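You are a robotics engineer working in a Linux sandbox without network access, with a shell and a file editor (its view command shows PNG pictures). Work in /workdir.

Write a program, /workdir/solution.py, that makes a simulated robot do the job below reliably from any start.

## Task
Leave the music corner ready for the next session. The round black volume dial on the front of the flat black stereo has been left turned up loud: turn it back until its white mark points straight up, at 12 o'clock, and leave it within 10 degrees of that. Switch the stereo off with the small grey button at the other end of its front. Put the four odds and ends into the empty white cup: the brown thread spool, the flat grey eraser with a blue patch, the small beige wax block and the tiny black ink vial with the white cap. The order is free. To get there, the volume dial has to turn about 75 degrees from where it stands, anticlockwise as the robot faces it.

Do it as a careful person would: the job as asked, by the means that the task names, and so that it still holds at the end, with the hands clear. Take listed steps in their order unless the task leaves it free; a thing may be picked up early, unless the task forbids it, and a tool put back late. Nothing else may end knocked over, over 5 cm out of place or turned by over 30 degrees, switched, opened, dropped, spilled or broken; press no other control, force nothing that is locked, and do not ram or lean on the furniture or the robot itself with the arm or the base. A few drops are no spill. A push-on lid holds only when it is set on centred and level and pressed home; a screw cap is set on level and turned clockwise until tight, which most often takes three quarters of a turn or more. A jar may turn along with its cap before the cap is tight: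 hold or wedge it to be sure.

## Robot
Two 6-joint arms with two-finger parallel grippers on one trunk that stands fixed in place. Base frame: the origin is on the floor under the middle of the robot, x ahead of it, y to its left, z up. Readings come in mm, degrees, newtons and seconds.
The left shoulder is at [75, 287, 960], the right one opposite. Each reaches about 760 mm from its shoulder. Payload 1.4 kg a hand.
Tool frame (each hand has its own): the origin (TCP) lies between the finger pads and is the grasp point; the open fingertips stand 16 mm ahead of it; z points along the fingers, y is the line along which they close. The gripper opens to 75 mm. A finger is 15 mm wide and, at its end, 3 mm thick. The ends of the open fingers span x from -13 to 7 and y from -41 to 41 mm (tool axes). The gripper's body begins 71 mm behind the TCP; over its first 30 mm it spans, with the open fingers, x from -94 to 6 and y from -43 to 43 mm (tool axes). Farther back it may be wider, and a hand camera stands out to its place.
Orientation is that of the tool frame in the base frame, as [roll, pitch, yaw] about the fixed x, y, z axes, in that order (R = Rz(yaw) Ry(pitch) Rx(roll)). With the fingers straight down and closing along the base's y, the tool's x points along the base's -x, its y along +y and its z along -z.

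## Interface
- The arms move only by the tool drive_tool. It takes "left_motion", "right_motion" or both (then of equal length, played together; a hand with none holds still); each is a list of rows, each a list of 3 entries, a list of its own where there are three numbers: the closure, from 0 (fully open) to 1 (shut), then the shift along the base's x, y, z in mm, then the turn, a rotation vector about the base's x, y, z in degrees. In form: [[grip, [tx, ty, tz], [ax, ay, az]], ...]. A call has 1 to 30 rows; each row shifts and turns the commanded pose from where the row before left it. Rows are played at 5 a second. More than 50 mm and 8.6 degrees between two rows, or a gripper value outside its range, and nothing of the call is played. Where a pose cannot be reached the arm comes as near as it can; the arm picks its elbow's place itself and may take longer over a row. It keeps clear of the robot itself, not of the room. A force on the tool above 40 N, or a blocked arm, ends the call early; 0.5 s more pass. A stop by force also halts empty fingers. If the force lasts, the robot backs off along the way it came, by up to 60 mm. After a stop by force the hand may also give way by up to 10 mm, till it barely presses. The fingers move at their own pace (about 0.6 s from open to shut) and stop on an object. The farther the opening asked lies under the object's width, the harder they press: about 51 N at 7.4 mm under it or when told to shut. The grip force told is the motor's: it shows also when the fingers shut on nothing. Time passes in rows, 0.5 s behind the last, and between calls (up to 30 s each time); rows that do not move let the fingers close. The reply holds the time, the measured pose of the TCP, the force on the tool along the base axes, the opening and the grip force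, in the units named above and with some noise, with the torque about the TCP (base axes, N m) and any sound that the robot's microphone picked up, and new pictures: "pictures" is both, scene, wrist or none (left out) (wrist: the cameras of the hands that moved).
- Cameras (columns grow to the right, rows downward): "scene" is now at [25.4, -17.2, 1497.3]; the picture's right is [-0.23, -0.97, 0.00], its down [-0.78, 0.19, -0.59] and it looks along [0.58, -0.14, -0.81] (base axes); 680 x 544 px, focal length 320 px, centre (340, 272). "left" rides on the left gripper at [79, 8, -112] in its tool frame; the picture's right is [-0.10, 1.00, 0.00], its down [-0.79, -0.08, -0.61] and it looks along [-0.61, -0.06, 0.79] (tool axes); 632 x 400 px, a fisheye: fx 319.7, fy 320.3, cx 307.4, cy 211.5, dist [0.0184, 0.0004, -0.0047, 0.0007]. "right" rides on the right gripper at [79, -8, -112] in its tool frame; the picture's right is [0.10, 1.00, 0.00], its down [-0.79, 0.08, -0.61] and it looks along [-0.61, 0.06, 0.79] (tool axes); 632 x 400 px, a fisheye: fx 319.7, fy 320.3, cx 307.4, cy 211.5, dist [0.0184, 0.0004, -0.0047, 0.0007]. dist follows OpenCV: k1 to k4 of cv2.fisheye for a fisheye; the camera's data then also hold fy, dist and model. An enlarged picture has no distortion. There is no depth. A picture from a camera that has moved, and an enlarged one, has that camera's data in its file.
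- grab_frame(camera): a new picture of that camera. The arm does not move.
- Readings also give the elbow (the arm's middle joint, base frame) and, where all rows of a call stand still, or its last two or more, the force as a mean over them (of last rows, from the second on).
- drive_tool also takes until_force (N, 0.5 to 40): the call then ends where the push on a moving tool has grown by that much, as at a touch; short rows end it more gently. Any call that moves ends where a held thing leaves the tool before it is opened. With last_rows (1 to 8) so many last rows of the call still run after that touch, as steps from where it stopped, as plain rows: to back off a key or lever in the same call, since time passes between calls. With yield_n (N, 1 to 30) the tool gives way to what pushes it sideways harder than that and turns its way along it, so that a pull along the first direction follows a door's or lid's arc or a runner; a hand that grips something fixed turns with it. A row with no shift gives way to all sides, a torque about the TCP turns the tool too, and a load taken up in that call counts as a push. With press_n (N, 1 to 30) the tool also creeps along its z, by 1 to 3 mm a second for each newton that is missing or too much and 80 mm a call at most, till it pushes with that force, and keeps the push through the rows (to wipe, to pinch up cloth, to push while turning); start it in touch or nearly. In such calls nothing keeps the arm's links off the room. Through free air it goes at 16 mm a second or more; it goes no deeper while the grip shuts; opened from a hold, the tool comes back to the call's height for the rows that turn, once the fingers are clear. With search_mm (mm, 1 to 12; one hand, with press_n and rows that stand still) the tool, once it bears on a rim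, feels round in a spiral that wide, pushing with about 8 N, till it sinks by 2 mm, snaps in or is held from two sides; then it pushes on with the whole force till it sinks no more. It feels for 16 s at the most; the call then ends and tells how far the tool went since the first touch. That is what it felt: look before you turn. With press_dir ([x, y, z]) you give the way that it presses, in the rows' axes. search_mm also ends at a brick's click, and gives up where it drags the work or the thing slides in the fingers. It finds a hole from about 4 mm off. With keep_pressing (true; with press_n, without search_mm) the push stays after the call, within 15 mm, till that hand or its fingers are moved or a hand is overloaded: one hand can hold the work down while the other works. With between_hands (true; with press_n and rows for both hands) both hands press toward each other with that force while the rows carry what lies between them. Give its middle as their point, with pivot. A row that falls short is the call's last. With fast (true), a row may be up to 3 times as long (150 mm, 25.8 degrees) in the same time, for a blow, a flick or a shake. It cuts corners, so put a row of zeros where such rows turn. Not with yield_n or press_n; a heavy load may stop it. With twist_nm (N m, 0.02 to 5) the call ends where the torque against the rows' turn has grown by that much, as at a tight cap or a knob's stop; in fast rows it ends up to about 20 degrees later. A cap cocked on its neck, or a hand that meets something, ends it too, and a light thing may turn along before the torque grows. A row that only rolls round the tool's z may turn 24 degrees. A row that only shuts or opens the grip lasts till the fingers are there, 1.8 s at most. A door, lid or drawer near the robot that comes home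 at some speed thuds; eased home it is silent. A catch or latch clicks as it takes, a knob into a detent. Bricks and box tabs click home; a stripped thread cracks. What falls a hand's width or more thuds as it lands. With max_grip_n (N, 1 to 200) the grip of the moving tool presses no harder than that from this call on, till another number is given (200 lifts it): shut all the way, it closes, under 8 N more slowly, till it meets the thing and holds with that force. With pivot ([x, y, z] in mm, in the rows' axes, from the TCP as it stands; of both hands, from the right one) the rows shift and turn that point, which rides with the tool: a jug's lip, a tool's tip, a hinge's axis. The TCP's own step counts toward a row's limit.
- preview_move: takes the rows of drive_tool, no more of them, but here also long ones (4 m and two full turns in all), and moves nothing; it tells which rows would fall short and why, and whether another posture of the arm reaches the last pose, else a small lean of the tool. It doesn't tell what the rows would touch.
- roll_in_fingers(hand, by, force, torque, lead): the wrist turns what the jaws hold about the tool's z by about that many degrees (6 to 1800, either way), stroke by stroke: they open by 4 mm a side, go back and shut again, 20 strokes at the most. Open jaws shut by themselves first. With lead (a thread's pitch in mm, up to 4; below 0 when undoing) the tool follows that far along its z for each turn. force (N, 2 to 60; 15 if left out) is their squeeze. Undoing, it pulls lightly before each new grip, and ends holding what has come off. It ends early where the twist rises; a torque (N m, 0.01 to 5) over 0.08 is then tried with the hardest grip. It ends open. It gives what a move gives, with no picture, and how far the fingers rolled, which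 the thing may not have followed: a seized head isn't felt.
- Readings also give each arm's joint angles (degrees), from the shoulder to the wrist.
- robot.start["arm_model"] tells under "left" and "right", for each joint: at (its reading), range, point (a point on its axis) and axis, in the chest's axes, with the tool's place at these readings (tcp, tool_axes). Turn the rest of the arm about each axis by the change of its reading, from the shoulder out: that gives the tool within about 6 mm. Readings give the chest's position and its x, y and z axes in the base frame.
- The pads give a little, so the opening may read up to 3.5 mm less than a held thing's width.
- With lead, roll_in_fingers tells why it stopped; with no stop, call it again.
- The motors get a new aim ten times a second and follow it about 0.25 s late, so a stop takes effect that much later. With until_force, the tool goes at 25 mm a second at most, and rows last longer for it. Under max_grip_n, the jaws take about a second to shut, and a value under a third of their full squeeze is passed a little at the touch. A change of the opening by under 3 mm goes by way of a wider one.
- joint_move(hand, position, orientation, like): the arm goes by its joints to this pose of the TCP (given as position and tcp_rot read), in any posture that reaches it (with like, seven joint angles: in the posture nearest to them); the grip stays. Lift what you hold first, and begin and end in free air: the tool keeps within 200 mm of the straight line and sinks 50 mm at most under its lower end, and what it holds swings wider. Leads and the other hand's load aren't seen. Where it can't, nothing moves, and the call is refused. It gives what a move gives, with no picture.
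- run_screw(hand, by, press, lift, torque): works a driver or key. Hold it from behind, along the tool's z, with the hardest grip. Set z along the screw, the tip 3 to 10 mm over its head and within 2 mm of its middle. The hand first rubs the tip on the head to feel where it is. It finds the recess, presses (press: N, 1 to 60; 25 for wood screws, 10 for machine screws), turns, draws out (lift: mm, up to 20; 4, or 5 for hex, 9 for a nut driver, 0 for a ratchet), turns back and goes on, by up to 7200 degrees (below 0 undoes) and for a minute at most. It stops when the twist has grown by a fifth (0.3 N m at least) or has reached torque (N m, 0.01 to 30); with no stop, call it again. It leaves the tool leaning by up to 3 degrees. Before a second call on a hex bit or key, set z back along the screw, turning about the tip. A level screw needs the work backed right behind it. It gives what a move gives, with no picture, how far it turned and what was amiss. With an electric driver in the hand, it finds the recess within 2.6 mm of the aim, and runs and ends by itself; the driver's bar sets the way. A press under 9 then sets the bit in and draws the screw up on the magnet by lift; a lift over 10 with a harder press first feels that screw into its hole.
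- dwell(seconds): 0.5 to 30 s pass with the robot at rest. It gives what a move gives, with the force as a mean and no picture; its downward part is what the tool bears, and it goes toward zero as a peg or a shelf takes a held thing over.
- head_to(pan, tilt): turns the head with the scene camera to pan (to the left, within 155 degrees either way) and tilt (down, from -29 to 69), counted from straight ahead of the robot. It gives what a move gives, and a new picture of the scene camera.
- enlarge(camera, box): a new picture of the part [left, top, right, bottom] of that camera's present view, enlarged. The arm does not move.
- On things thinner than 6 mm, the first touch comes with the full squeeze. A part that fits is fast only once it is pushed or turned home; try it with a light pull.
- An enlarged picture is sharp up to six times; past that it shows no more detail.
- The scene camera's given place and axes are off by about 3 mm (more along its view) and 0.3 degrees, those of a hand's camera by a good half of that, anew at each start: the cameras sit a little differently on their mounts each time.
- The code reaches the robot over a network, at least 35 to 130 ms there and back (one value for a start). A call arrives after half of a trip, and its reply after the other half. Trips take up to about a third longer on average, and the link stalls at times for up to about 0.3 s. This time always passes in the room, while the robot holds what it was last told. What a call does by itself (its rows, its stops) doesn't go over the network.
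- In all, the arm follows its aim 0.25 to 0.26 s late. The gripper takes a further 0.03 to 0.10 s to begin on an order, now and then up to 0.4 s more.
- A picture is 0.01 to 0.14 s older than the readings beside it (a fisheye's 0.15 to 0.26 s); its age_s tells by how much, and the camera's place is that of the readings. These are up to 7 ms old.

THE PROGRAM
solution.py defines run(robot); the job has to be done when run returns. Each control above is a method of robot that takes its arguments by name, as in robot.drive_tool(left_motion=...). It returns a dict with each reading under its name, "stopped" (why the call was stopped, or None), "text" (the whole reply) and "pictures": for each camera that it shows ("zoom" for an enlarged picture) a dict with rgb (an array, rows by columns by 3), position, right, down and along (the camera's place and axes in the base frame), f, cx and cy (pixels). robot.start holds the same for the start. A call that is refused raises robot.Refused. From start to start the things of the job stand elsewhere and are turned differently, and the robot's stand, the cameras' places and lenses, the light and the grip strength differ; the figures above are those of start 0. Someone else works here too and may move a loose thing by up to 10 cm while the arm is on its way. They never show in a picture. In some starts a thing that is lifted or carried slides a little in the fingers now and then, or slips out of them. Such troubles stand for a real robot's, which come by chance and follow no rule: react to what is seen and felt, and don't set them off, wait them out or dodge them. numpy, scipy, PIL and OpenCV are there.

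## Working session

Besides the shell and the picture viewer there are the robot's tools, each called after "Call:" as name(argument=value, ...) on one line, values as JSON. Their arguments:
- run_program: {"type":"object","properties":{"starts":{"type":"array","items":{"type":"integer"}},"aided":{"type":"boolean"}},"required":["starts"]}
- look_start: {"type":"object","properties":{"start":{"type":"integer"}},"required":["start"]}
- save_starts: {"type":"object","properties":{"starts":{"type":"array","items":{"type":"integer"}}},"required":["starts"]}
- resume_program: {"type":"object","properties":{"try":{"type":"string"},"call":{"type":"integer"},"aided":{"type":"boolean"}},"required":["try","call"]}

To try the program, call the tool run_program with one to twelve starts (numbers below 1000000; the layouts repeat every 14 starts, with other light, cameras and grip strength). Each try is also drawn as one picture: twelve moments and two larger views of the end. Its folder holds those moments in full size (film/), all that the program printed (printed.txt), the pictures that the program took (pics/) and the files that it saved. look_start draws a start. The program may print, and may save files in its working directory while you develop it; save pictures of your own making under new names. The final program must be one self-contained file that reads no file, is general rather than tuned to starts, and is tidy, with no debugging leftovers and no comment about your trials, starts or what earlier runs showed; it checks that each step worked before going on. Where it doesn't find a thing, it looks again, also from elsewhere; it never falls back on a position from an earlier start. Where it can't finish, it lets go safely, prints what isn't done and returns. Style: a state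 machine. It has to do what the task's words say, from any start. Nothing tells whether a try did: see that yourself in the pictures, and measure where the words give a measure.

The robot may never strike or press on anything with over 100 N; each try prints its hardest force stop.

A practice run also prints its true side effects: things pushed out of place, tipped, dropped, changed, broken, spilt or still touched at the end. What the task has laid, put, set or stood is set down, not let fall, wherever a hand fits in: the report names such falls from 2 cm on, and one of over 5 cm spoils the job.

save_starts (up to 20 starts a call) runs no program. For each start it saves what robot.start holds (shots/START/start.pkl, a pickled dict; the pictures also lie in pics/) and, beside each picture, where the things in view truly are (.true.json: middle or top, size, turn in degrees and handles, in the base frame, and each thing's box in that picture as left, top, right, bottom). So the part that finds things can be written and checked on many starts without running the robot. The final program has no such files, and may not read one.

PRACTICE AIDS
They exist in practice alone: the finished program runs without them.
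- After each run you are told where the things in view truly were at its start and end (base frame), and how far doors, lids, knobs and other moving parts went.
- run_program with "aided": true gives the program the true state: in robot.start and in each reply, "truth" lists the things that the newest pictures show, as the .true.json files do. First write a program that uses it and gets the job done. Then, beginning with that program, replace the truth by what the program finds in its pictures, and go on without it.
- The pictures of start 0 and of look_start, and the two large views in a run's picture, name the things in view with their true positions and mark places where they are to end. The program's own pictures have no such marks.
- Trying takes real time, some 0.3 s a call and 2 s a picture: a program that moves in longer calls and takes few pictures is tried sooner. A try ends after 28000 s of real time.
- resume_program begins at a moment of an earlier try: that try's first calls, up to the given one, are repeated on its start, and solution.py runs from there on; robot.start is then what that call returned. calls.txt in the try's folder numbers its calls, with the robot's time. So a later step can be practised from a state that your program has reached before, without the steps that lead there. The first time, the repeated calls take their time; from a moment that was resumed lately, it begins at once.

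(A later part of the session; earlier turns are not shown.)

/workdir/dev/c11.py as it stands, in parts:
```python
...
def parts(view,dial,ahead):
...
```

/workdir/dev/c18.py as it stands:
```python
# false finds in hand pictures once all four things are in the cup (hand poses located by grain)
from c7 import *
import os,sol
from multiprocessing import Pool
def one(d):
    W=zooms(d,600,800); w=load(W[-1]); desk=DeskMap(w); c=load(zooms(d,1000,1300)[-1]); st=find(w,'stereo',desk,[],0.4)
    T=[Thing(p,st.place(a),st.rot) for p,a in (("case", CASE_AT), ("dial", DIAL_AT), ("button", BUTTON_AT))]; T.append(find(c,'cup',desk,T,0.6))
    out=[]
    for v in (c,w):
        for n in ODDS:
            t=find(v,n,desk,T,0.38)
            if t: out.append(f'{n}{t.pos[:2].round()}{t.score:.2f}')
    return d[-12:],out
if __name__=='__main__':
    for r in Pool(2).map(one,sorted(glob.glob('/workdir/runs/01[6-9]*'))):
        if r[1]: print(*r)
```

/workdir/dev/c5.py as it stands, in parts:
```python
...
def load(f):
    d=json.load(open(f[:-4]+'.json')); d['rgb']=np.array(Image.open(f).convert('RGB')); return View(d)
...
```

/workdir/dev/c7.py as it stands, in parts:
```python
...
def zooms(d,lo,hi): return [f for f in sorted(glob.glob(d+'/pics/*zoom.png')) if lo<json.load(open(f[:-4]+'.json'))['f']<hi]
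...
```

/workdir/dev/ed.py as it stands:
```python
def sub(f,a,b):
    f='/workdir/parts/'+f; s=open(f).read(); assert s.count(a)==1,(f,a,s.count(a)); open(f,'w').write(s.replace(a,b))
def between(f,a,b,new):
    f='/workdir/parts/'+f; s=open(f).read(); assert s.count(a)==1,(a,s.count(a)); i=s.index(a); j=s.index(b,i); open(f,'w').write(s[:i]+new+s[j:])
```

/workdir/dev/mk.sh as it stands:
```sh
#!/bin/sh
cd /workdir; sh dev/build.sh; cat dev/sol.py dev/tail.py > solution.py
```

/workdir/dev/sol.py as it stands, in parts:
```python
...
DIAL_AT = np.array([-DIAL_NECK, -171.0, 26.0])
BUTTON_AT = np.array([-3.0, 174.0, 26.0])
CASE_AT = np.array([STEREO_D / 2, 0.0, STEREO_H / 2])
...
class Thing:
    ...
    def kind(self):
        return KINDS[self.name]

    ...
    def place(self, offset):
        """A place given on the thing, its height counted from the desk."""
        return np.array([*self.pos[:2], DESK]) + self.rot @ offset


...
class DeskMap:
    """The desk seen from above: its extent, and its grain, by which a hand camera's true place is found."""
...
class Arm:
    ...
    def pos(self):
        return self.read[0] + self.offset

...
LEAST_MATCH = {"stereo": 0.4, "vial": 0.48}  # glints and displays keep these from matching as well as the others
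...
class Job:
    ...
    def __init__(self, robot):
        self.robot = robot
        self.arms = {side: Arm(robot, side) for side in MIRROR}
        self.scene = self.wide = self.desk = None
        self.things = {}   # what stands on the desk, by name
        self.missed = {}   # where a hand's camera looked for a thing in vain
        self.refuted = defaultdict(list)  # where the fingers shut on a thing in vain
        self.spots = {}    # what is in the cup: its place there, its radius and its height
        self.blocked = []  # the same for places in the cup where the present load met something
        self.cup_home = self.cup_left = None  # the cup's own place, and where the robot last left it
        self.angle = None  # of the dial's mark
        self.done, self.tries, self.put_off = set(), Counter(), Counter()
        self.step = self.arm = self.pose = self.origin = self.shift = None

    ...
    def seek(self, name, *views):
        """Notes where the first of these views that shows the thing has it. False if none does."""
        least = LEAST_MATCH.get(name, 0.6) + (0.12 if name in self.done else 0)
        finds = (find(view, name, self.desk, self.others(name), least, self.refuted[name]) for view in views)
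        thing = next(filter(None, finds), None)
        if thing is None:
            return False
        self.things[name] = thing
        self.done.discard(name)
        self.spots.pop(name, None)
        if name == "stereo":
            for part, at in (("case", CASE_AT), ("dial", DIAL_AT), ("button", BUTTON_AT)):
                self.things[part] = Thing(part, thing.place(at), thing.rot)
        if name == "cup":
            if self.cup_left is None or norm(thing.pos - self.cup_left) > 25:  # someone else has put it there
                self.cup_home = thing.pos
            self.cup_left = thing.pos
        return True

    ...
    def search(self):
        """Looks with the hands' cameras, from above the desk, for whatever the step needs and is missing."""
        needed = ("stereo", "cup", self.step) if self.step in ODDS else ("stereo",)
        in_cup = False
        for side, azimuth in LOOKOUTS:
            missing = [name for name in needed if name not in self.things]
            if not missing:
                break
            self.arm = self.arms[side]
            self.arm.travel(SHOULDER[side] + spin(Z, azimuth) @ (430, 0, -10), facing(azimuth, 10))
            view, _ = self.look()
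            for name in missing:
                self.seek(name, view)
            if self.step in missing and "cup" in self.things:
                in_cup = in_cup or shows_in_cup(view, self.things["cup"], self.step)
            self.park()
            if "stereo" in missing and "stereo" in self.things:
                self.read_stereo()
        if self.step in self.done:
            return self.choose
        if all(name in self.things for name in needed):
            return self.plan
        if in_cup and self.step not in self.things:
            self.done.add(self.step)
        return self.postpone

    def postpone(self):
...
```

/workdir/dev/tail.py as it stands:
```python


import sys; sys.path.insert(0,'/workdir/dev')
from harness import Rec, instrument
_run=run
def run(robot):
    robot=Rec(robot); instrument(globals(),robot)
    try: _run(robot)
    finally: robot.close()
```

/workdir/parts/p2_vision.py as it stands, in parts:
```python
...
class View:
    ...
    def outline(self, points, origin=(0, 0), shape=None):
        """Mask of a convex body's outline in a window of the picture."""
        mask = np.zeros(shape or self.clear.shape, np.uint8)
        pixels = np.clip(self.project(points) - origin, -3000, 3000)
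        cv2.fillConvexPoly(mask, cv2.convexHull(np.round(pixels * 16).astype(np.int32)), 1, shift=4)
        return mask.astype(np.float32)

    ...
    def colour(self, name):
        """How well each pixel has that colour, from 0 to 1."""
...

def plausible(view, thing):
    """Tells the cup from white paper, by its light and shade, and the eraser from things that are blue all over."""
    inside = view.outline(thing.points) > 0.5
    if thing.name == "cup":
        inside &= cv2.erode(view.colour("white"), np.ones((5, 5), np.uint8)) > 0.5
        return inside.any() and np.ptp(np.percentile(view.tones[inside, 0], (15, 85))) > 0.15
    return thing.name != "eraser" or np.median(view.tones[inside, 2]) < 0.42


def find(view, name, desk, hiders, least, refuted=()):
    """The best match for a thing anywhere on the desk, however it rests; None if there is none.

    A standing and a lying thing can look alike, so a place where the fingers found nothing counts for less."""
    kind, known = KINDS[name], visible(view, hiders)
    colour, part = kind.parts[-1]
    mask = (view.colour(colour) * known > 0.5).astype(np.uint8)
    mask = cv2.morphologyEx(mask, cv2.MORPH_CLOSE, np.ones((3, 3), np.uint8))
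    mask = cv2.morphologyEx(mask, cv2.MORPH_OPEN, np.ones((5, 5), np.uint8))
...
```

View /workdir/dev/o.png

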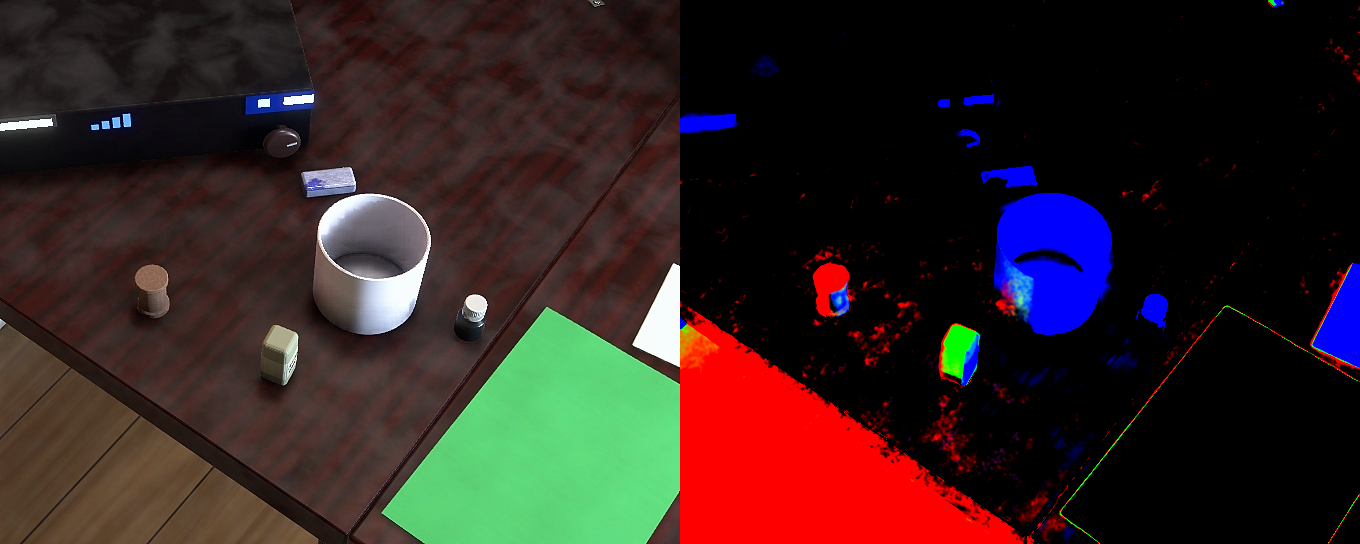

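```bash
cd /workdir/dev; python3 - <<'E'
from ed import *
between('p2_vision.py','def plausible(view, thing):','def find(view','''def plausible(view, thing):
    """Tells the cup and the eraser from paper, by their light and shade, and from things that are blue all over."""
    if thing.name not in ("cup", "eraser"):
        return True
    inside = view.outline(thing.points) * view.colour(thing.kind.parts[0][0])
    tones = view.tones[cv2.erode(inside, np.ones((3, 3), np.uint8)) > 0.5]
    return len(tones) > 0 and np.ptp(np.percentile(tones[:, 0], (15, 85))) > 0.15 and np.median(tones[:, 2]) < 0.42


''')
sub('p6_job.py','''        least = LEAST_MATCH.get(name, 0.6) + (0.12 if name in self.done else 0)
''','''        least = LEAST_MATCH.get(name, 0.6) + (0.12 if name in self.done else -0.06 * min(self.unseen[name], 2))
''')
sub('p6_job.py','''        self.missed = {}   # where''','''        self.unseen = Counter()  # searches that didn't find a thing: a poorer match will do after them
        self.missed = {}   # where''')
sub('p6_job.py','''        if self.step in self.done:
            return self.choose
        if all(name in self.things for name in needed):
            return self.plan
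        if in_cup and self.step not in self.things:
            self.done.add(self.step)
        return self.postpone
''','''        missing = [name for name in needed if name not in self.things]
        if in_cup and self.step in missing:
            self.done.add(self.step)
        if self.step in self.done:
            return self.choose
        self.unseen.update(missing)
        return self.postpone if missing else self.plan
''')
E
sh build.sh; cat > c22.py <<'E'
from c7 import *
import sol
from multiprocessing import Pool
def one(d):
    out=[]
    W=zooms(d,600,800); w=load(W[0]); desk=DeskMap(w); st=find(w,'stereo',desk,[],0.4)
    T=[Thing(p,st.place(a),st.rot) for p,a in (("case", CASE_AT), ("dial", DIAL_AT), ("button", BUTTON_AT))]
    rec=[]
    def pl(view,thing):
        if thing.name in('cup','eraser'):
            inside = view.outline(thing.points) * view.colour(thing.kind.parts[0][0])
            tones = view.tones[cv2.erode(inside, np.ones((3, 3), np.uint8)) > 0.5]
            if len(tones): rec.append((thing.name[:2],thing.pos[:2].round(),round(thing.score,2),round(float(np.ptp(np.percentile(tones[:, 0], (15, 85)))),2),round(float(np.median(tones[:,2])),2)))
        return True
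    sol.plausible=pl
    for v in (load(zooms(d,1000,1300)[0]),w):
        TT=list(T)
        for n in ('cup','eraser'):
            rec.clear(); t=find(v,n,desk,TT,0.5)
            if t: TT.append(t); out.append('%s %.2f sp%.2f b%.2f'%(rec[-1][0],*rec[-1][2:]))
    return d[-12:],out
if __name__=='__main__':
    for r in Pool(2).map(one,sorted(glob.glob('/workdir/runs/01[5-9]*'))): print(r[0],*r[1],sep=' | ')
E
python3 c22.py
```

```text
015_start101 | cu 0.89 sp0.60 b0.09 | er 0.81 sp0.40 b0.17 | cu 0.89 sp0.63 b0.09 | er 0.83 sp0.36 b0.17
015_start102 | cu 0.83 sp0.60 b0.11 | er 0.84 sp0.53 b0.21 | cu 0.83 sp0.59 b0.11 | er 0.77 sp0.48 b0.21
015_start103 | cu 0.86 sp0.52 b0.10 | er 0.87 sp0.98 b0.19 | cu 0.86 sp0.52 b0.10 | er 0.89 sp0.86 b0.19
015_start104 | cu 0.90 sp0.55 b0.09 | er 0.87 sp1.17 b0.19 | cu 0.90 sp0.54 b0.09 | er 0.88 sp1.06 b0.19
015_start106 | cu 0.86 sp0.69 b0.13 | er 0.93 sp0.75 b0.21 | cu 0.86 sp0.67 b0.13 | er 0.94 sp0.75 b0.21
015_start107 | cu 0.87 sp0.65 b0.08 | er 0.86 sp0.58 b0.19 | cu 0.88 sp0.66 b0.08 | er 0.89 sp0.56 b0.18
015_start108 | cu 0.89 sp0.83 b0.10 | er 0.93 sp0.88 b0.20 | cu 0.87 sp0.79 b0.10 | er 0.95 sp0.87 b0.20
015_start110 | cu 0.87 sp0.53 b0.10 | er 0.85 sp0.64 b0.20 | cu 0.87 sp0.53 b0.10 | er 0.87 sp0.54 b0.20
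016_start106 | cu 0.86 sp0.69 b0.13 | er 0.94 sp0.75 b0.21 | cu 0.87 sp0.66 b0.13 | er 0.95 sp0.73 b0.21
016_start112 | cu 0.75 sp0.86 b0.13 | er 0.92 sp0.53 b0.23 | cu 0.75 sp0.84 b0.13 | er 0.93 sp0.53 b0.23
016_start113 | cu 0.85 sp0.67 b0.07 | er 0.87 sp0.91 b0.19 | cu 0.85 sp0.67 b0.08 | er 0.89 sp0.94 b0.19
016_start115 | cu 0.90 sp0.52 b0.10 | er 0.77 sp0.62 b0.19 | cu 0.91 sp0.52 b0.10 | er 0.81 sp0.52 b0.19
016_start118 | cu 0.87 sp0.76 b0.11 | er 0.93 sp0.86 b0.20 | cu 0.87 sp0.72 b0.11 | er 0.95 sp0.86 b0.20
016_start121 | cu 0.88 sp0.64 b0.11 | er 0.88 sp0.62 b0.20 | cu 0.88 sp0.61 b0.11 | er 0.88 sp0.56 b0.19
016_start123 | cu 0.88 sp0.78 b0.08 | er 0.84 sp0.47 b0.19 | cu 0.88 sp0.75 b0.08 | er 0.86 sp0.41 b0.18
016_start125 | cu 0.87 sp0.51 b0.07 | er 0.74 sp0.64 b0.17 | cu 0.85 sp0.55 b0.07 | er 0.76 sp0.58 b0.17
017_start113 | cu 0.84 sp0.67 b0.07 | er 0.87 sp0.93 b0.19 | cu 0.84 sp0.67 b0.07 | er 0.90 sp0.94 b0.19
017_start127 | cu 0.84 sp0.51 b0.08 | er 0.85 sp1.13 b0.18 | cu 0.81 sp0.53 b0.08 | er 0.85 sp1.05 b0.18
017_start128 | cu 0.87 sp0.52 b0.08 | er 0.79 sp0.59 b0.18 | cu 0.86 sp0.55 b0.08 | er 0.82 sp0.49 b0.17
017_start130 | cu 0.82 sp0.77 b0.08 | er 0.93 sp0.45 b0.20 | cu 0.83 sp0.76 b0.08 | er 0.85 sp0.39 b0.20
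017_start131 | cu 0.90 sp0.64 b0.09 | er 0.89 sp0.74 b0.19 | cu 0.90 sp0.62 b0.09 | er 0.91 sp0.71 b0.19
017_start133 | cu 0.85 sp0.71 b0.08 | er 0.83 sp0.49 b0.19 | cu 0.87 sp0.65 b0.08 | er 0.84 sp0.47 b0.19
017_start136 | cu 0.86 sp0.54 b0.08 | er 0.84 sp1.15 b0.19 | cu 0.86 sp0.54 b0.08 | er 0.85 sp1.03 b0.19
017_start138 | cu 0.81 sp0.75 b0.05 | er 0.81 sp0.48 b0.17 | cu 0.80 sp0.72 b0.05 | er 0.81 sp0.43 b0.18
018_start142 | cu 0.88 sp0.61 b0.11 | er 0.76 sp0.54 b0.19 | cu 0.88 sp0.61 b0.11 | er 0.77 sp0.45 b0.19
018_start145 | cu 0.89 sp0.50 b0.09 | er 0.86 sp0.78 b0.19 | cu 0.90 sp0.49 b0.09 | er 0.87 sp0.75 b0.19
018_start147 | cu 0.83 sp0.66 b0.08 | er 0.86 sp0.53 b0.19 | cu 0.84 sp0.65 b0.08 | er 0.88 sp0.51 b0.19
018_start150 | cu 0.88 sp0.61 b0.08 | er 0.79 sp0.69 b0.18 | cu 0.89 sp0.59 b0.08 | er 0.84 sp0.59 b0.18
018_start151 | cu 0.87 sp0.65 b0.08 | er 0.82 sp0.55 b0.19 | cu 0.88 sp0.62 b0.08 | er 0.82 sp0.46 b0.19
018_start153 | cu 0.84 sp0.49 b0.07 | er 0.80 sp0.59 b0.18 | cu 0.83 sp0.51 b0.07 | er 0.81 sp0.54 b0.18
019_start153 | cu 0.83 sp0.49 b0.07 | er 0.81 sp0.61 b0.18 | cu 0.84 sp0.51 b0.07 | er 0.81 sp0.55 b0.18
019_start154 | cu 0.75 sp0.56 b0.08 | er 0.90 sp0.82 b0.20 | cu 0.75 sp0.55 b0.08 | er 0.90 sp0.82 b0.20
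019_start155 | cu 0.85 sp0.87 b0.05 | er 0.93 sp0.58 b0.19 | cu 0.86 sp0.87 b0.05 | er 0.94 sp0.57 b0.19
019_start157 | cu 0.93 sp0.58 b0.09 | er 0.79 sp0.57 b0.18 | cu 0.93 sp0.57 b0.09 | er 0.81 sp0.49 b0.18
019_start158 | cu 0.81 sp0.54 b0.10 | er 0.94 sp0.56 b0.20 | cu 0.83 sp0.57 b0.09 | er 0.92 sp0.50 b0.20
019_start160 | cu 0.88 sp0.85 b0.07 | er 0.94 sp0.74 b0.19 | cu 0.88 sp0.84 b0.07 | er 0.95 sp0.72 b0.19
019_start162 | cu 0.89 sp0.59 b0.11 | er 0.91 sp0.96 b0.19 | cu 0.89 sp0.58 b0.11 | er 0.95 sp0.97 b0.20
019_start163 | cu 0.80 sp0.51 b0.07 | er 0.83 sp0.76 b0.18 | cu 0.81 sp0.51 b0.07 | er 0.84 sp0.66 b0.18
```

```bash
cd /workdir/dev; python3 c18.py; cd ..; sh dev/mk.sh; awk 'length>120' dev/sol.py | head; python3 -c "import ast;ast.parse(open('solution.py').read())"
```

```text
016_start113 ['wax[442.   6.]0.86', 'spool[527.   9.]0.91', 'vial[ 470. -231.]0.78', 'eraser[ 636. -200.]0.86', 'wax[442.   5.]0.91', 'spool[528.   9.]0.90', 'vial[ 471. -231.]0.75', 'eraser[ 635. -201.]0.90']
018_start153 ['vial[ 488. -246.]0.64', 'vial[ 488. -246.]0.66']
019_start158 ['wax[ 448. -146.]0.88', 'vial[ 441. -190.]0.46', 'wax[ 448. -146.]0.87', 'vial[ 441. -190.]0.40']
019_start162 ['vial[ 807. -540.]0.38']
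```

Call:
run_program(starts=[168,169,170,171,172,173,174,175,176,177,178,179], aided=true)

```text
start 168: the program ran to its end; ended at 436 s after 334 calls; force stops 0; side effects: none; picture: runs/020_start168/film.png
truly, at the start (base frame, mm): thread spool middle [566.0, -28.0, 778.0], turned -45.0 degrees; mixing cup middle [556.0, -196.0, 796.0], turned -57.0 degrees; eraser middle [671.0, -189.0, 766.0], turned 1.0 degrees; wax block middle [491.0, -116.0, 783.0], turned -34.0 degrees; ink vial middle [509.0, -268.0, 777.0], turned -45.0 degrees; volume dial middle [706.0, -153.0, 786.0], turned to 75.0 degrees (shut -120.0, open 120.0); stereo power button middle [714.0, 192.0, 786.0], slid to -0.0 (shut 0.0, open 4.0); craft foam sheet middle [389.0, -304.0, 761.0]; vial cap middle [509.0, -269.0, 793.0], turned -45.0 degrees; craft foam sheet middle [269.0, -424.0, 761.0]; blank pulpboard coaster middle [485.0, -456.0, 761.0], turned -40.0 degrees
truly, at the end (base frame, mm): thread spool middle [563.0, -204.0, 777.0], turned -90.0 degrees; mixing cup middle [549.0, -209.0, 796.0], turned -54.0 degrees; eraser middle [554.0, -203.0, 805.0], turned -75.0 degrees; wax block middle [526.0, -217.0, 787.0], turned 18.0 degrees; ink vial middle [564.0, -232.0, 781.0], turned -108.0 degrees; volume dial middle [706.0, -153.0, 786.0], turned to 0.9 degrees (shut -120.0, open 120.0); stereo power button middle [714.0, 192.0, 786.0], slid to -0.0 (shut 0.0, open 4.0); craft foam sheet middle [269.0, -424.0, 761.0]; craft foam sheet middle [389.0, -304.0, 761.0]; ink pad middle [403.0, -530.0, 767.0], turned -45.0 degrees; rubber stamp middle [354.0, -587.0, 799.0], turned -35.0 degrees; blank pulpboard coaster middle [485.0, -456.0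, 761.0], turned -40.0 degrees; baren middle [39.0, -562.0, 790.0], turned -45.0 degrees; vial cap middle [564.0, -232.0, 797.0], turned -108.0 degrees; paper sheet middle [232.0, -695.0, 760.0]; paint bottle middle [570.0, -628.0, 1091.0], turned -26.0 degrees
truly, parts that move: volume dial turns from -120 (shut) to 120 (open) degrees: 75 at the start, 0.9 to 75.5 on the way, 0.9 at the end; stereo power button slides from 0 (shut) to 4 (open) mm: -0 at the start, -0 to 2.6 on the way, -0 at the end; left hutch drawer slides from 0 (shut) to 130 (open) mm: 0 at the start, 0 to 0 on the way, 0 at the end
The music corner is ready.

start 169: the program ran to its end; ended at 359 s after 264 calls; force stops 0; side effects: none; picture: runs/020_start169/film.png
truly, at the start (base frame, mm): thread spool middle [530.0, 7.0, 778.0], turned -45.0 degrees; mixing cup middle [419.0, -93.0, 796.0], turned -135.0 degrees; eraser middle [640.0, -203.0, 766.0], turned 166.0 degrees; wax block middle [445.0, 4.0, 783.0], turned -66.0 degrees; ink vial middle [474.0, -233.0, 777.0], turned -45.0 degrees; volume dial middle [670.0, -118.0, 786.0], turned to 75.0 degrees (shut -120.0, open 120.0); stereo power button middle [679.0, 227.0, 786.0], slid to -0.0 (shut 0.0, open 4.0); craft foam sheet middle [354.0, -269.0, 761.0]; vial cap middle [474.0, -233.0, 793.0], turned -45.0 degrees; craft foam sheet middle [233.0, -389.0, 761.0]; blank pulpboard coaster middle [449.0, -421.0, 761.0], turned -40.0 degrees; ink pad middle [368.0, -495.0, 767.0], turned -45.0 degrees; rubber stamp middle [318.0, -551.0, 799.0], turned -35.0 degrees
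truly, at the end (base frame, mm): thread spool middle [423.0, -78.0, 782.0], turned 17.0 degrees; mixing cup middle [422.0, -96.0, 796.0], turned -134.0 degrees; eraser middle [435.0, -90.0, 809.0], turned 115.0 degrees; wax block middle [408.0, -105.0, 787.0], turned -146.0 degrees; ink vial middle [441.0, -108.0, 781.0], turned -81.0 degrees; volume dial middle [670.0, -118.0, 786.0], turned to 1.4 degrees (shut -120.0, open 120.0); stereo power button middle [679.0, 227.0, 786.0], slid to -0.0 (shut 0.0, open 4.0); craft foam sheet middle [233.0, -389.0, 761.0]; craft foam sheet middle [354.0, -269.0, 761.0]; ink pad middle [368.0, -495.0, 767.0], turned -45.0 degrees; rubber stamp middle [318.0, -551.0, 799.0], turned -35.0 degrees; blank pulpboard coaster middle [449.0, -421.0, 761.0], turned -40.0 degrees; vial cap middle [441.0, -108.0, 797.0], turned -81.0 degrees; baren middle [4.0, -527.0, 790.0], turned -45.0 degrees; paper sheet middle [196.0, -660.0, 760.0]; paint bottle middle [535.0, -592.0, 1091.0], turned -26.0 degrees
truly, parts that move: volume dial turns from -120 (shut) to 120 (open) degrees: 75 at the start, 1.4 to 75.5 on the way, 1.4 at the end; stereo power button slides from 0 (shut) to 4 (open) mm: -0 at the start, -0 to 3.1 on the way, -0 at the end; left hutch drawer slides from 0 (shut) to 130 (open) mm: 0 at the start, 0 to 0 on the way, 0 at the end
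The music corner is ready.

start 170: the program ran to its end; ended at 304 s after 231 calls; force stops 0; side effects: none; picture: runs/020_start170/film.png
truly, at the start (base frame, mm): thread spool middle [530.0, 7.0, 778.0], turned -45.0 degrees; mixing cup middle [501.0, -82.0, 796.0], turned 143.0 degrees; eraser middle [614.0, -235.0, 766.0], turned 127.0 degrees; wax block middle [397.0, -95.0, 783.0], turned 15.0 degrees; ink vial middle [474.0, -233.0, 777.0], turned -45.0 degrees; volume dial middle [670.0, -118.0, 786.0], turned to 75.0 degrees (shut -120.0, open 120.0); craft foam sheet middle [354.0, -269.0, 761.0]; vial cap middle [474.0, -233.0, 793.0], turned -45.0 degrees; craft foam sheet middle [233.0, -389.0, 761.0]; blank pulpboard coaster middle [449.0, -421.0, 761.0], turned -40.0 degrees; ink pad middle [368.0, -495.0, 767.0], turned -45.0 degrees; rubber stamp middle [318.0, -551.0, 799.0], turned -35.0 degrees
truly, at the end (base frame, mm): thread spool middle [502.0, -70.0, 782.0], turned -41.0 degrees; mixing cup middle [501.0, -84.0, 796.0], turned 140.0 degrees; eraser middle [505.0, -78.0, 811.0], turned 59.0 degrees; wax block middle [481.0, -95.0, 787.0], turned 24.0 degrees; ink vial middle [515.0, -93.0, 781.0], turned -86.0 degrees; volume dial middle [670.0, -118.0, 786.0], turned to 0.0 degrees (shut -120.0, open 120.0); stereo power button middle [679.0, 227.0, 786.0], slid to -0.0 (shut 0.0, open 4.0); craft foam sheet middle [233.0, -389.0, 761.0]; craft foam sheet middle [354.0, -269.0, 761.0]; ink pad middle [368.0, -495.0, 767.0], turned -45.0 degrees; rubber stamp middle [318.0, -551.0, 799.0], turned -35.0 degrees; blank pulpboard coaster middle [449.0, -421.0, 761.0], turned -40.0 degrees; baren middle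 [4.0, -527.0, 790.0], turned -45.0 degrees; paper sheet middle [196.0, -660.0, 760.0]; paint bottle middle [535.0, -592.0, 1091.0], turned -26.0 degrees; paint bottle middle [587.0, -550.0, 945.0], turned -17.0 degrees
truly, parts that move: volume dial turns from -120 (shut) to 120 (open) degrees: 75 at the start, -0 to 75 on the way, 0 at the end; stereo power button slides from 0 (shut) to 4 (open) mm: -0 at the start, -0 to 3 on the way, -0 at the end; left hutch drawer slides from 0 (shut) to 130 (open) mm: 0 at the start, 0 to 0 on the way, 0 at the end
The music corner is ready.

start 171: the program ran to its end; ended at 489 s after 319 calls; force stops 0; side effects: none; picture: runs/020_start171/film.png
truly, at the start (base frame, mm): thread spool middle [601.0, 7.0, 778.0], turned -45.0 degrees; mixing cup middle [535.0, -34.0, 796.0], turned -41.0 degrees; eraser middle [667.0, -166.0, 766.0], turned -54.0 degrees; wax block middle [521.0, -129.0, 783.0], turned -41.0 degrees; ink vial middle [545.0, -233.0, 777.0], turned -45.0 degrees; volume dial middle [741.0, -118.0, 786.0], turned to 75.0 degrees (shut -120.0, open 120.0); craft foam sheet middle [424.0, -269.0, 761.0]; craft foam sheet middle [304.0, -389.0, 761.0]; vial cap middle [545.0, -233.0, 793.0], turned -45.0 degrees; blank pulpboard coaster middle [520.0, -421.0, 761.0], turned -40.0 degrees; ink pad middle [439.0, -495.0, 767.0], turned -45.0 degrees
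truly, at the end (base frame, mm): thread spool middle [539.0, -81.0, 777.0], turned 19.0 degrees; mixing cup middle [537.0, -70.0, 796.0], turned -43.0 degrees; eraser middle [545.0, -67.0, 794.0], turned -5.0 degrees; wax block middle [515.0, -81.0, 787.0], turned -64.0 degrees; ink vial middle [559.0, -59.0, 775.0], turned 33.0 degrees; volume dial middle [743.0, -119.0, 786.0], turned to 2.5 degrees (shut -120.0, open 120.0); stereo power button middle [750.0, 226.0, 786.0], slid to -0.0 (shut 0.0, open 4.0); craft foam sheet middle [304.0, -389.0, 761.0]; craft foam sheet middle [424.0, -269.0, 761.0]; baren middle [74.0, -527.0, 790.0], turned -45.0 degrees; rubber stamp middle [389.0, -551.0, 799.0], turned -35.0 degrees; ink pad middle [439.0, -495.0, 767.0], turned -45.0 degrees; blank pulpboard coaster middle [520.0, -421.0, 761.0], turned -40.0 degrees; paper sheet middle [267.0, -660.0, 760.0]
truly, parts that move: volume dial turns from -120 (shut) to 120 (open) degrees: 75 at the start, 2.3 to 75 on the way, 2.5 at the end; stereo power button slides from 0 (shut) to 4 (open) mm: -0 at the start, -0 to 2.5 on the way, -0 at the end; left hutch drawer slides from 0 (shut) to 130 (open) mm: 0 at the start, 0 to 0 on the way, 0 at the end
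The music corner is ready.

start 172: the program ran to its end; ended at 436 s after 307 calls; force stops 0; side effects: none; picture: runs/020_start172/film.png
truly, at the start (base frame, mm): thread spool middle [530.0, 7.0, 778.0], turned -45.0 degrees; mixing cup middle [532.0, -134.0, 796.0], turned -44.0 degrees; eraser middle [605.0, -192.0, 766.0], turned -127.0 degrees; wax block middle [424.0, -76.0, 783.0], turned -87.0 degrees; ink vial middle [474.0, -233.0, 777.0], turned -45.0 degrees; volume dial middle [670.0, -118.0, 786.0], turned to 75.0 degrees (shut -120.0, open 120.0); stereo power button middle [679.0, 227.0, 786.0], slid to -0.0 (shut 0.0, open 4.0); craft foam sheet middle [354.0, -269.0, 761.0]; vial cap middle [474.0, -233.0, 793.0], turned -45.0 degrees; craft foam sheet middle [233.0, -389.0, 761.0]; blank pulpboard coaster middle [449.0, -421.0, 761.0], turned -40.0 degrees; ink pad middle [368.0, -495.0, 767.0], turned -45.0 degrees
truly, at the end (base frame, mm): thread spool middle [552.0, -154.0, 782.0], turned -31.0 degrees; mixing cup middle [536.0, -173.0, 796.0], turned -52.0 degrees; eraser middle [548.0, -170.0, 811.0], turned -84.0 degrees; wax block middle [520.0, -163.0, 787.0], turned -110.0 degrees; ink vial middle [547.0, -184.0, 781.0], turned -95.0 degrees; volume dial middle [670.0, -118.0, 786.0], turned to 2.0 degrees (shut -120.0, open 120.0); stereo power button middle [679.0, 227.0, 786.0], slid to -0.0 (shut 0.0, open 4.0); craft foam sheet middle [233.0, -389.0, 761.0]; craft foam sheet middle [354.0, -269.0, 761.0]; ink pad middle [368.0, -495.0, 767.0], turned -45.0 degrees; rubber stamp middle [318.0, -552.0, 799.0], turned -35.0 degrees; blank pulpboard coaster middle [449.0, -421.0, 761.0], turned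 -40.0 degrees; baren middle [4.0, -527.0, 790.0], turned -45.0 degrees; paper sheet middle [196.0, -660.0, 760.0]; vial cap middle [547.0, -184.0, 797.0], turned -95.0 degrees; paint bottle middle [587.0, -550.0, 945.0], turned -17.0 degrees
truly, parts that move: volume dial turns from -120 (shut) to 120 (open) degrees: 75 at the start, 2 to 75 on the way, 2 at the end; stereo power button slides from 0 (shut) to 4 (open) mm: -0 at the start, -0 to 2 on the way, -0 at the end; left hutch drawer slides from 0 (shut) to 130 (open) mm: 0 at the start, 0 to 0 on the way, 0 at the end
The music corner is ready.

start 173: the program ran to its end; ended at 376 s after 270 calls; force stops 0; side effects: none; picture: runs/020_start173/film.png
truly, at the start (base frame, mm): thread spool middle [566.0, -28.0, 778.0], turned -45.0 degrees; mixing cup middle [511.0, -86.0, 796.0], turned -118.0 degrees; eraser middle [603.0, -233.0, 766.0], turned 12.0 degrees; wax block middle [450.0, -148.0, 783.0], turned -35.0 degrees; ink vial middle [509.0, -269.0, 777.0], turned -45.0 degrees; volume dial middle [705.0, -153.0, 786.0], turned to 75.0 degrees (shut -120.0, open 120.0); stereo power button middle [714.0, 192.0, 786.0], slid to -0.0 (shut 0.0, open 4.0); craft foam sheet middle [389.0, -304.0, 761.0]; vial cap middle [509.0, -269.0, 793.0], turned -45.0 degrees; craft foam sheet middle [269.0, -424.0, 761.0]; blank pulpboard coaster middle [484.0, -456.0, 761.0], turned -40.0 degrees; ink pad middle [403.0, -530.0, 767.0], turned -45.0 degrees; rubber stamp middle [354.0, -587.0, 799.0], turned -35.0 degrees
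truly, at the end (base frame, mm): thread spool middle [517.0, -74.0, 782.0], turned -27.0 degrees; mixing cup middle [512.0, -87.0, 796.0], turned -119.0 degrees; eraser middle [517.0, -89.0, 812.0], turned 115.0 degrees; wax block middle [491.0, -99.0, 787.0], turned -64.0 degrees; ink vial middle [524.0, -100.0, 781.0], turned -81.0 degrees; volume dial middle [705.0, -153.0, 786.0], turned to 1.3 degrees (shut -120.0, open 120.0); stereo power button middle [714.0, 192.0, 786.0], slid to -0.0 (shut 0.0, open 4.0); craft foam sheet middle [269.0, -424.0, 761.0]; craft foam sheet middle [389.0, -304.0, 761.0]; ink pad middle [403.0, -530.0, 767.0], turned -45.0 degrees; rubber stamp middle [354.0, -587.0, 799.0], turned -35.0 degrees; blank pulpboard coaster middle [484.0, -456.0, 761.0], turned -40.0 degrees; baren middle [39.0, -562.0, 790.0], turned -45.0 degrees; paper sheet middle [231.0, -695.0, 760.0]
truly, parts that move: volume dial turns from -120 (shut) to 120 (open) degrees: 75 at the start, 1.3 to 75.9 on the way, 1.3 at the end; stereo power button slides from 0 (shut) to 4 (open) mm: -0 at the start, -0 to 2.3 on the way, -0 at the end; left hutch drawer slides from 0 (shut) to 130 (open) mm: 0 at the start, 0 to 0 on the way, 0 at the end
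The music corner is ready.

start 174: the program ran to its end; ended at 403 s after 301 calls; force stops 0; side effects: none; picture: runs/020_start174/film.png
truly, at the start (base frame, mm): thread spool middle [601.0, 7.0, 778.0], turned -45.0 degrees; mixing cup middle [557.0, -63.0, 796.0], turned -148.0 degrees; eraser middle [587.0, -280.0, 766.0], turned 162.0 degrees; wax block middle [508.0, -168.0, 783.0], turned 86.0 degrees; ink vial middle [545.0, -233.0, 777.0], turned -45.0 degrees; volume dial middle [741.0, -118.0, 786.0], turned to 75.0 degrees (shut -120.0, open 120.0); craft foam sheet middle [424.0, -269.0, 761.0]; craft foam sheet middle [304.0, -389.0, 761.0]; vial cap middle [545.0, -233.0, 793.0], turned -45.0 degrees; blank pulpboard coaster middle [520.0, -421.0, 761.0], turned -40.0 degrees; ink pad middle [439.0, -495.0, 767.0], turned -45.0 degrees; rubber stamp middle [389.0, -551.0, 799.0], turned -35.0 degrees
truly, at the end (base frame, mm): thread spool middle [553.0, -57.0, 782.0], turned 26.0 degrees; mixing cup middle [559.0, -80.0, 796.0], turned -150.0 degrees; eraser middle [573.0, -75.0, 785.0], turned 121.0 degrees; wax block middle [540.0, -90.0, 787.0], turned 114.0 degrees; ink vial middle [568.0, -91.0, 775.0], turned -143.0 degrees; volume dial middle [741.0, -118.0, 786.0], turned to 1.8 degrees (shut -120.0, open 120.0); stereo power button middle [750.0, 227.0, 786.0], slid to -0.0 (shut 0.0, open 4.0); craft foam sheet middle [304.0, -389.0, 761.0]; craft foam sheet middle [424.0, -269.0, 761.0]; rubber stamp middle [389.0, -551.0, 799.0], turned -35.0 degrees; baren middle [74.0, -527.0, 790.0], turned -45.0 degrees; ink pad middle [439.0, -495.0, 767.0], turned -45.0 degrees; blank pulpboard coaster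 middle [520.0, -421.0, 761.0], turned -40.0 degrees; paper sheet middle [267.0, -660.0, 760.0]
truly, parts that move: volume dial turns from -120 (shut) to 120 (open) degrees: 75 at the start, -4.1 to 75 on the way, 1.8 at the end; stereo power button slides from 0 (shut) to 4 (open) mm: -0 at the start, -0 to 3.9 on the way, -0 at the end; left hutch drawer slides from 0 (shut) to 130 (open) mm: 0 at the start, 0 to 0 on the way, 0 at the end
The music corner is ready.

start 175: the program ran to its end; ended at 349 s after 260 calls; force stops 0; side effects: none; picture: runs/020_start175/film.png
truly, at the start (base frame, mm): thread spool middle [566.0, -28.0, 778.0], turned -45.0 degrees; mixing cup middle [549.0, -139.0, 796.0], turned -84.0 degrees; eraser middle [712.0, -250.0, 766.0], turned 20.0 degrees; wax block middle [488.0, -214.0, 783.0], turned 76.0 degrees; ink vial middle [509.0, -269.0, 777.0], turned -45.0 degrees; volume dial middle [705.0, -153.0, 786.0], turned to 75.0 degrees (shut -120.0, open 120.0); stereo power button middle [714.0, 192.0, 786.0], slid to -0.0 (shut 0.0, open 4.0); craft foam sheet middle [389.0, -304.0, 761.0]; vial cap middle [509.0, -269.0, 793.0], turned -45.0 degrees; craft foam sheet middle [269.0, -424.0, 761.0]; blank pulpboard coaster middle [484.0, -456.0, 761.0], turned -40.0 degrees; ink pad middle [403.0, -530.0, 767.0], turned -45.0 degrees; rubber stamp middle [354.0, -587.0, 799.0], turned -35.0 degrees
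truly, at the end (base frame, mm): thread spool middle [539.0, -112.0, 782.0], turned -1.0 degrees; mixing cup middle [528.0, -126.0, 796.0], turned -82.0 degrees; eraser middle [521.0, -124.0, 775.0], turned -83.0 degrees; wax block middle [505.0, -135.0, 787.0], turned 104.0 degrees; ink vial middle [548.0, -138.0, 781.0], turned -90.0 degrees; volume dial middle [705.0, -153.0, 786.0], turned to 0.1 degrees (shut -120.0, open 120.0); stereo power button middle [714.0, 192.0, 786.0], slid to -0.0 (shut 0.0, open 4.0); craft foam sheet middle [269.0, -424.0, 761.0]; craft foam sheet middle [389.0, -304.0, 761.0]; ink pad middle [403.0, -530.0, 767.0], turned -45.0 degrees; rubber stamp middle [354.0, -587.0, 799.0], turned -35.0 degrees; blank pulpboard coaster middle [484.0, -456.0, 761.0], turned -40.0 degrees; baren middle [39.0, -562.0, 790.0], turned -45.0 degrees; paper sheet middle [231.0, -695.0, 760.0]; vial cap middle [548.0, -138.0, 797.0], turned -90.0 degrees; paint bottle middle [570.0, -628.0, 1091.0], turned -26.0 degrees
truly, parts that move: volume dial turns from -120 (shut) to 120 (open) degrees: 75 at the start, 0.1 to 75.2 on the way, 0.1 at the end; stereo power button slides from 0 (shut) to 4 (open) mm: -0 at the start, -0 to 2.7 on the way, -0 at the end; left hutch drawer slides from 0 (shut) to 130 (open) mm: 0 at the start, 0 to 0 on the way, 0 at the end
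The music corner is ready.

start 176: the program ran to its end; ended at 357 s after 254 calls; force stops 0; side effects: none; picture: runs/020_start176/film.png
truly, at the start (base frame, mm): thread spool middle [566.0, 42.0, 778.0], turned -45.0 degrees; mixing cup middle [580.0, -72.0, 796.0], turned -110.0 degrees; wax block middle [461.0, -157.0, 783.0], turned -49.0 degrees; ink vial middle [509.0, -198.0, 777.0], turned -45.0 degrees; volume dial middle [705.0, -83.0, 786.0], turned to 75.0 degrees (shut -120.0, open 120.0); craft foam sheet middle [389.0, -233.0, 761.0]; vial cap middle [509.0, -198.0, 793.0], turned -45.0 degrees; craft foam sheet middle [269.0, -354.0, 761.0]; blank pulpboard coaster middle [484.0, -385.0, 761.0], turned -40.0 degrees
truly, at the end (base frame, mm): thread spool middle [589.0, -35.0, 782.0], turned 11.0 degrees; mixing cup middle [586.0, -59.0, 796.0], turned -104.0 degrees; eraser middle [584.0, -72.0, 775.0], turned -83.0 degrees; wax block middle [564.0, -71.0, 787.0], turned -61.0 degrees; ink vial middle [607.0, -69.0, 781.0], turned -60.0 degrees; volume dial middle [705.0, -83.0, 786.0], turned to 2.8 degrees (shut -120.0, open 120.0); stereo power button middle [714.0, 262.0, 786.0], slid to -0.0 (shut 0.0, open 4.0); craft foam sheet middle [269.0, -354.0, 761.0]; rubber stamp middle [354.0, -516.0, 799.0], turned -35.0 degrees; craft foam sheet middle [389.0, -233.0, 761.0]; ink pad middle [403.0, -460.0, 767.0], turned -45.0 degrees; baren middle [39.0, -491.0, 790.0], turned -45.0 degrees; blank pulpboard coaster middle [484.0, -385.0, 761.0], turned -40.0 degrees; paper sheet middle [231.0, -624.0, 760.0]; paint bottle middle [570.0, -557.0, 1091.0], turned -26.0 degrees; paint bottle middle [622.0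, -515.0, 945.0], turned -17.0 degrees
truly, parts that move: volume dial turns from -120 (shut) to 120 (open) degrees: 75 at the start, 2.8 to 75.3 on the way, 2.8 at the end; stereo power button slides from 0 (shut) to 4 (open) mm: -0 at the start, -0 to 1.8 on the way, -0 at the end; left hutch drawer slides from 0 (shut) to 130 (open) mm: 0 at the start, 0 to 0 on the way, 0 at the end
The music corner is ready.

start 177: the program ran to its end; ended at 395 s after 298 calls; force stops 0; side effects: none; picture: runs/020_start177/film.png
truly, at the start (base frame, mm): thread spool middle [530.0, 7.0, 778.0], turned -45.0 degrees; mixing cup middle [525.0, -148.0, 796.0], turned 144.0 degrees; eraser middle [634.0, -306.0, 766.0], turned -160.0 degrees; wax block middle [441.0, -61.0, 783.0], turned 14.0 degrees; ink vial middle [474.0, -233.0, 777.0], turned -45.0 degrees; volume dial middle [670.0, -118.0, 786.0], turned to 75.0 degrees (shut -120.0, open 120.0); stereo power button middle [679.0, 227.0, 786.0], slid to -0.0 (shut 0.0, open 4.0); craft foam sheet middle [354.0, -269.0, 761.0]; vial cap middle [474.0, -233.0, 793.0], turned -45.0 degrees; craft foam sheet middle [233.0, -389.0, 761.0]; blank pulpboard coaster middle [449.0, -421.0, 761.0], turned -40.0 degrees; ink pad middle [368.0, -495.0, 767.0], turned -45.0 degrees; rubber stamp middle [318.0, -552.0, 799.0], turned -35.0 degrees; bottle cap middle [587.0, -550.0, 1019.0], turned -17.0 degrees; paint bottle middle [587.0, -550.0, 945.0], turned -17.0 degrees; paint bottle middle [535.0, -593.0, 1091.0], turned -26.0 degrees
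truly, at the end (base frame, mm): thread spool middle [535.0, -153.0, 782.0], turned -18.0 degrees; mixing cup middle [529.0, -176.0, 796.0], turned 142.0 degrees; eraser middle [525.0, -186.0, 789.0], turned -99.0 degrees; wax block middle [505.0, -182.0, 787.0], turned 15.0 degrees; ink vial middle [544.0, -186.0, 781.0], turned -99.0 degrees; volume dial middle [670.0, -118.0, 786.0], turned to 0.4 degrees (shut -120.0, open 120.0); stereo power button middle [679.0, 227.0, 786.0], slid to -0.0 (shut 0.0, open 4.0); craft foam sheet middle [233.0, -389.0, 761.0]; craft foam sheet middle [354.0, -269.0, 761.0]; ink pad middle [368.0, -495.0, 767.0], turned -45.0 degrees; rubber stamp middle [318.0, -552.0, 799.0], turned -35.0 degrees; blank pulpboard coaster middle [449.0, -421.0, 761.0], turned -40.0 degrees; baren middle [4.0, -527.0, 790.0], turned -45.0 degrees; paper sheet middle [196.0, -660.0, 760.0]; vial cap middle [544.0, -186.0, 797.0], turned -99.0 degrees; paint bottle middle [535.0, -593.0, 1091.0], turned -26.0 degrees
truly, parts that move: volume dial turns from -120 (shut) to 120 (open) degrees: 75 at the start, 0.4 to 75 on the way, 0.4 at the end; stereo power button slides from 0 (shut) to 4 (open) mm: -0 at the start, -0 to 3.5 on the way, -0 at the end; left hutch drawer slides from 0 (shut) to 130 (open) mm: 0 at the start, 0 to 0 on the way, 0 at the end
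The music corner is ready.

start 178: the program ran to its end; ended at 345 s after 258 calls; force stops 0; side effects: none; picture: runs/020_start178/film.png
truly, at the start (base frame, mm): thread spool middle [601.0, 7.0, 778.0], turned -45.0 degrees; mixing cup middle [593.0, -102.0, 796.0], turned 144.0 degrees; eraser middle [709.0, -331.0, 766.0], turned 155.0 degrees; wax block middle [489.0, -159.0, 783.0], turned -102.0 degrees; ink vial middle [545.0, -233.0, 777.0], turned -45.0 degrees; volume dial middle [741.0, -118.0, 786.0], turned to 75.0 degrees (shut -120.0, open 120.0); craft foam sheet middle [424.0, -269.0, 761.0]; craft foam sheet middle [304.0, -389.0, 761.0]; vial cap middle [545.0, -233.0, 793.0], turned -45.0 degrees; blank pulpboard coaster middle [520.0, -421.0, 761.0], turned -40.0 degrees; ink pad middle [439.0, -495.0, 767.0], turned -45.0 degrees
truly, at the end (base frame, mm): thread spool middle [630.0, -62.0, 782.0], turned 31.0 degrees; mixing cup middle [626.0, -83.0, 796.0], turned 149.0 degrees; eraser middle [631.0, -80.0, 807.0], turned -172.0 degrees; wax block middle [605.0, -92.0, 787.0], turned -58.0 degrees; ink vial middle [644.0, -91.0, 781.0], turned -74.0 degrees; volume dial middle [741.0, -118.0, 786.0], turned to 0.7 degrees (shut -120.0, open 120.0); stereo power button middle [750.0, 227.0, 786.0], slid to -0.0 (shut 0.0, open 4.0); craft foam sheet middle [304.0, -389.0, 761.0]; craft foam sheet middle [424.0, -269.0, 761.0]; rubber stamp middle [389.0, -551.0, 799.0], turned -35.0 degrees; baren middle [74.0, -527.0, 790.0], turned -45.0 degrees; ink pad middle [439.0, -495.0, 767.0], turned -45.0 degrees; blank pulpboard coaster middle [520.0, -421.0, 761.0], turned -40.0 degrees; paper sheet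 middle [267.0, -660.0, 760.0]
truly, parts that move: volume dial turns from -120 (shut) to 120 (open) degrees: 75 at the start, 0.7 to 75 on the way, 0.7 at the end; stereo power button slides from 0 (shut) to 4 (open) mm: -0 at the start, -0 to 2.6 on the way, -0 at the end; left hutch drawer slides from 0 (shut) to 130 (open) mm: 0 at the start, 0 to 0 on the way, 0 at the end
The music corner is ready.

start 179: the program ran to its end; ended at 329 s after 240 calls; force stops 0; side effects: none; picture: runs/020_start179/film.png
truly, at the start (base frame, mm): thread spool middle [566.0, -28.0, 778.0], turned -45.0 degrees; mixing cup middle [495.0, -95.0, 796.0], turned -82.0 degrees; eraser middle [634.0, -201.0, 766.0], turned 113.0 degrees; wax block middle [446.0, -182.0, 783.0], turned 84.0 degrees; ink vial middle [509.0, -268.0, 777.0], turned -45.0 degrees; volume dial middle [706.0, -153.0, 786.0], turned to 75.0 degrees (shut -120.0, open 120.0); stereo power button middle [714.0, 192.0, 786.0], slid to -0.0 (shut 0.0, open 4.0); craft foam sheet middle [389.0, -304.0, 761.0]; vial cap middle [509.0, -269.0, 793.0], turned -45.0 degrees; craft foam sheet middle [269.0, -424.0, 761.0]; blank pulpboard coaster middle [485.0, -456.0, 761.0], turned -40.0 degrees
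truly, at the end (base frame, mm): thread spool middle [505.0, -77.0, 782.0], turned -45.0 degrees; mixing cup middle [504.0, -94.0, 796.0], turned -86.0 degrees; eraser middle [511.0, -94.0, 811.0], turned 116.0 degrees; wax block middle [483.0, -106.0, 787.0], turned 117.0 degrees; ink vial middle [516.0, -102.0, 781.0], turned -82.0 degrees; volume dial middle [706.0, -153.0, 786.0], turned to 2.4 degrees (shut -120.0, open 120.0); stereo power button middle [714.0, 192.0, 786.0], slid to -0.0 (shut 0.0, open 4.0); craft foam sheet middle [269.0, -424.0, 761.0]; craft foam sheet middle [389.0, -304.0, 761.0]; ink pad middle [403.0, -530.0, 767.0], turned -45.0 degrees; rubber stamp middle [354.0, -587.0, 799.0], turned -35.0 degrees; blank pulpboard coaster middle [485.0, -456.0, 761.0], turned -40.0 degrees; baren middle [39.0, -562.0, 790.0], turned -45.0 degrees; paper sheet middle [232.0, -695.0, 760.0]; paint bottle middle [570.0, -628.0, 1091.0], turned -26.0 degrees; paint bottle middle [622.0, -585.0, 945.0], turned -17.0 degrees
truly, parts that move: volume dial turns from -120 (shut) to 120 (open) degrees: 75 at the start, 2.4 to 75 on the way, 2.4 at the end; stereo power button slides from 0 (shut) to 4 (open) mm: -0 at the start, -0 to 2.4 on the way, -0 at the end; left hutch drawer slides from 0 (shut) to 130 (open) mm: 0 at the start, 0 to 0 on the way, 0 at the end
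The music corner is ready.
```

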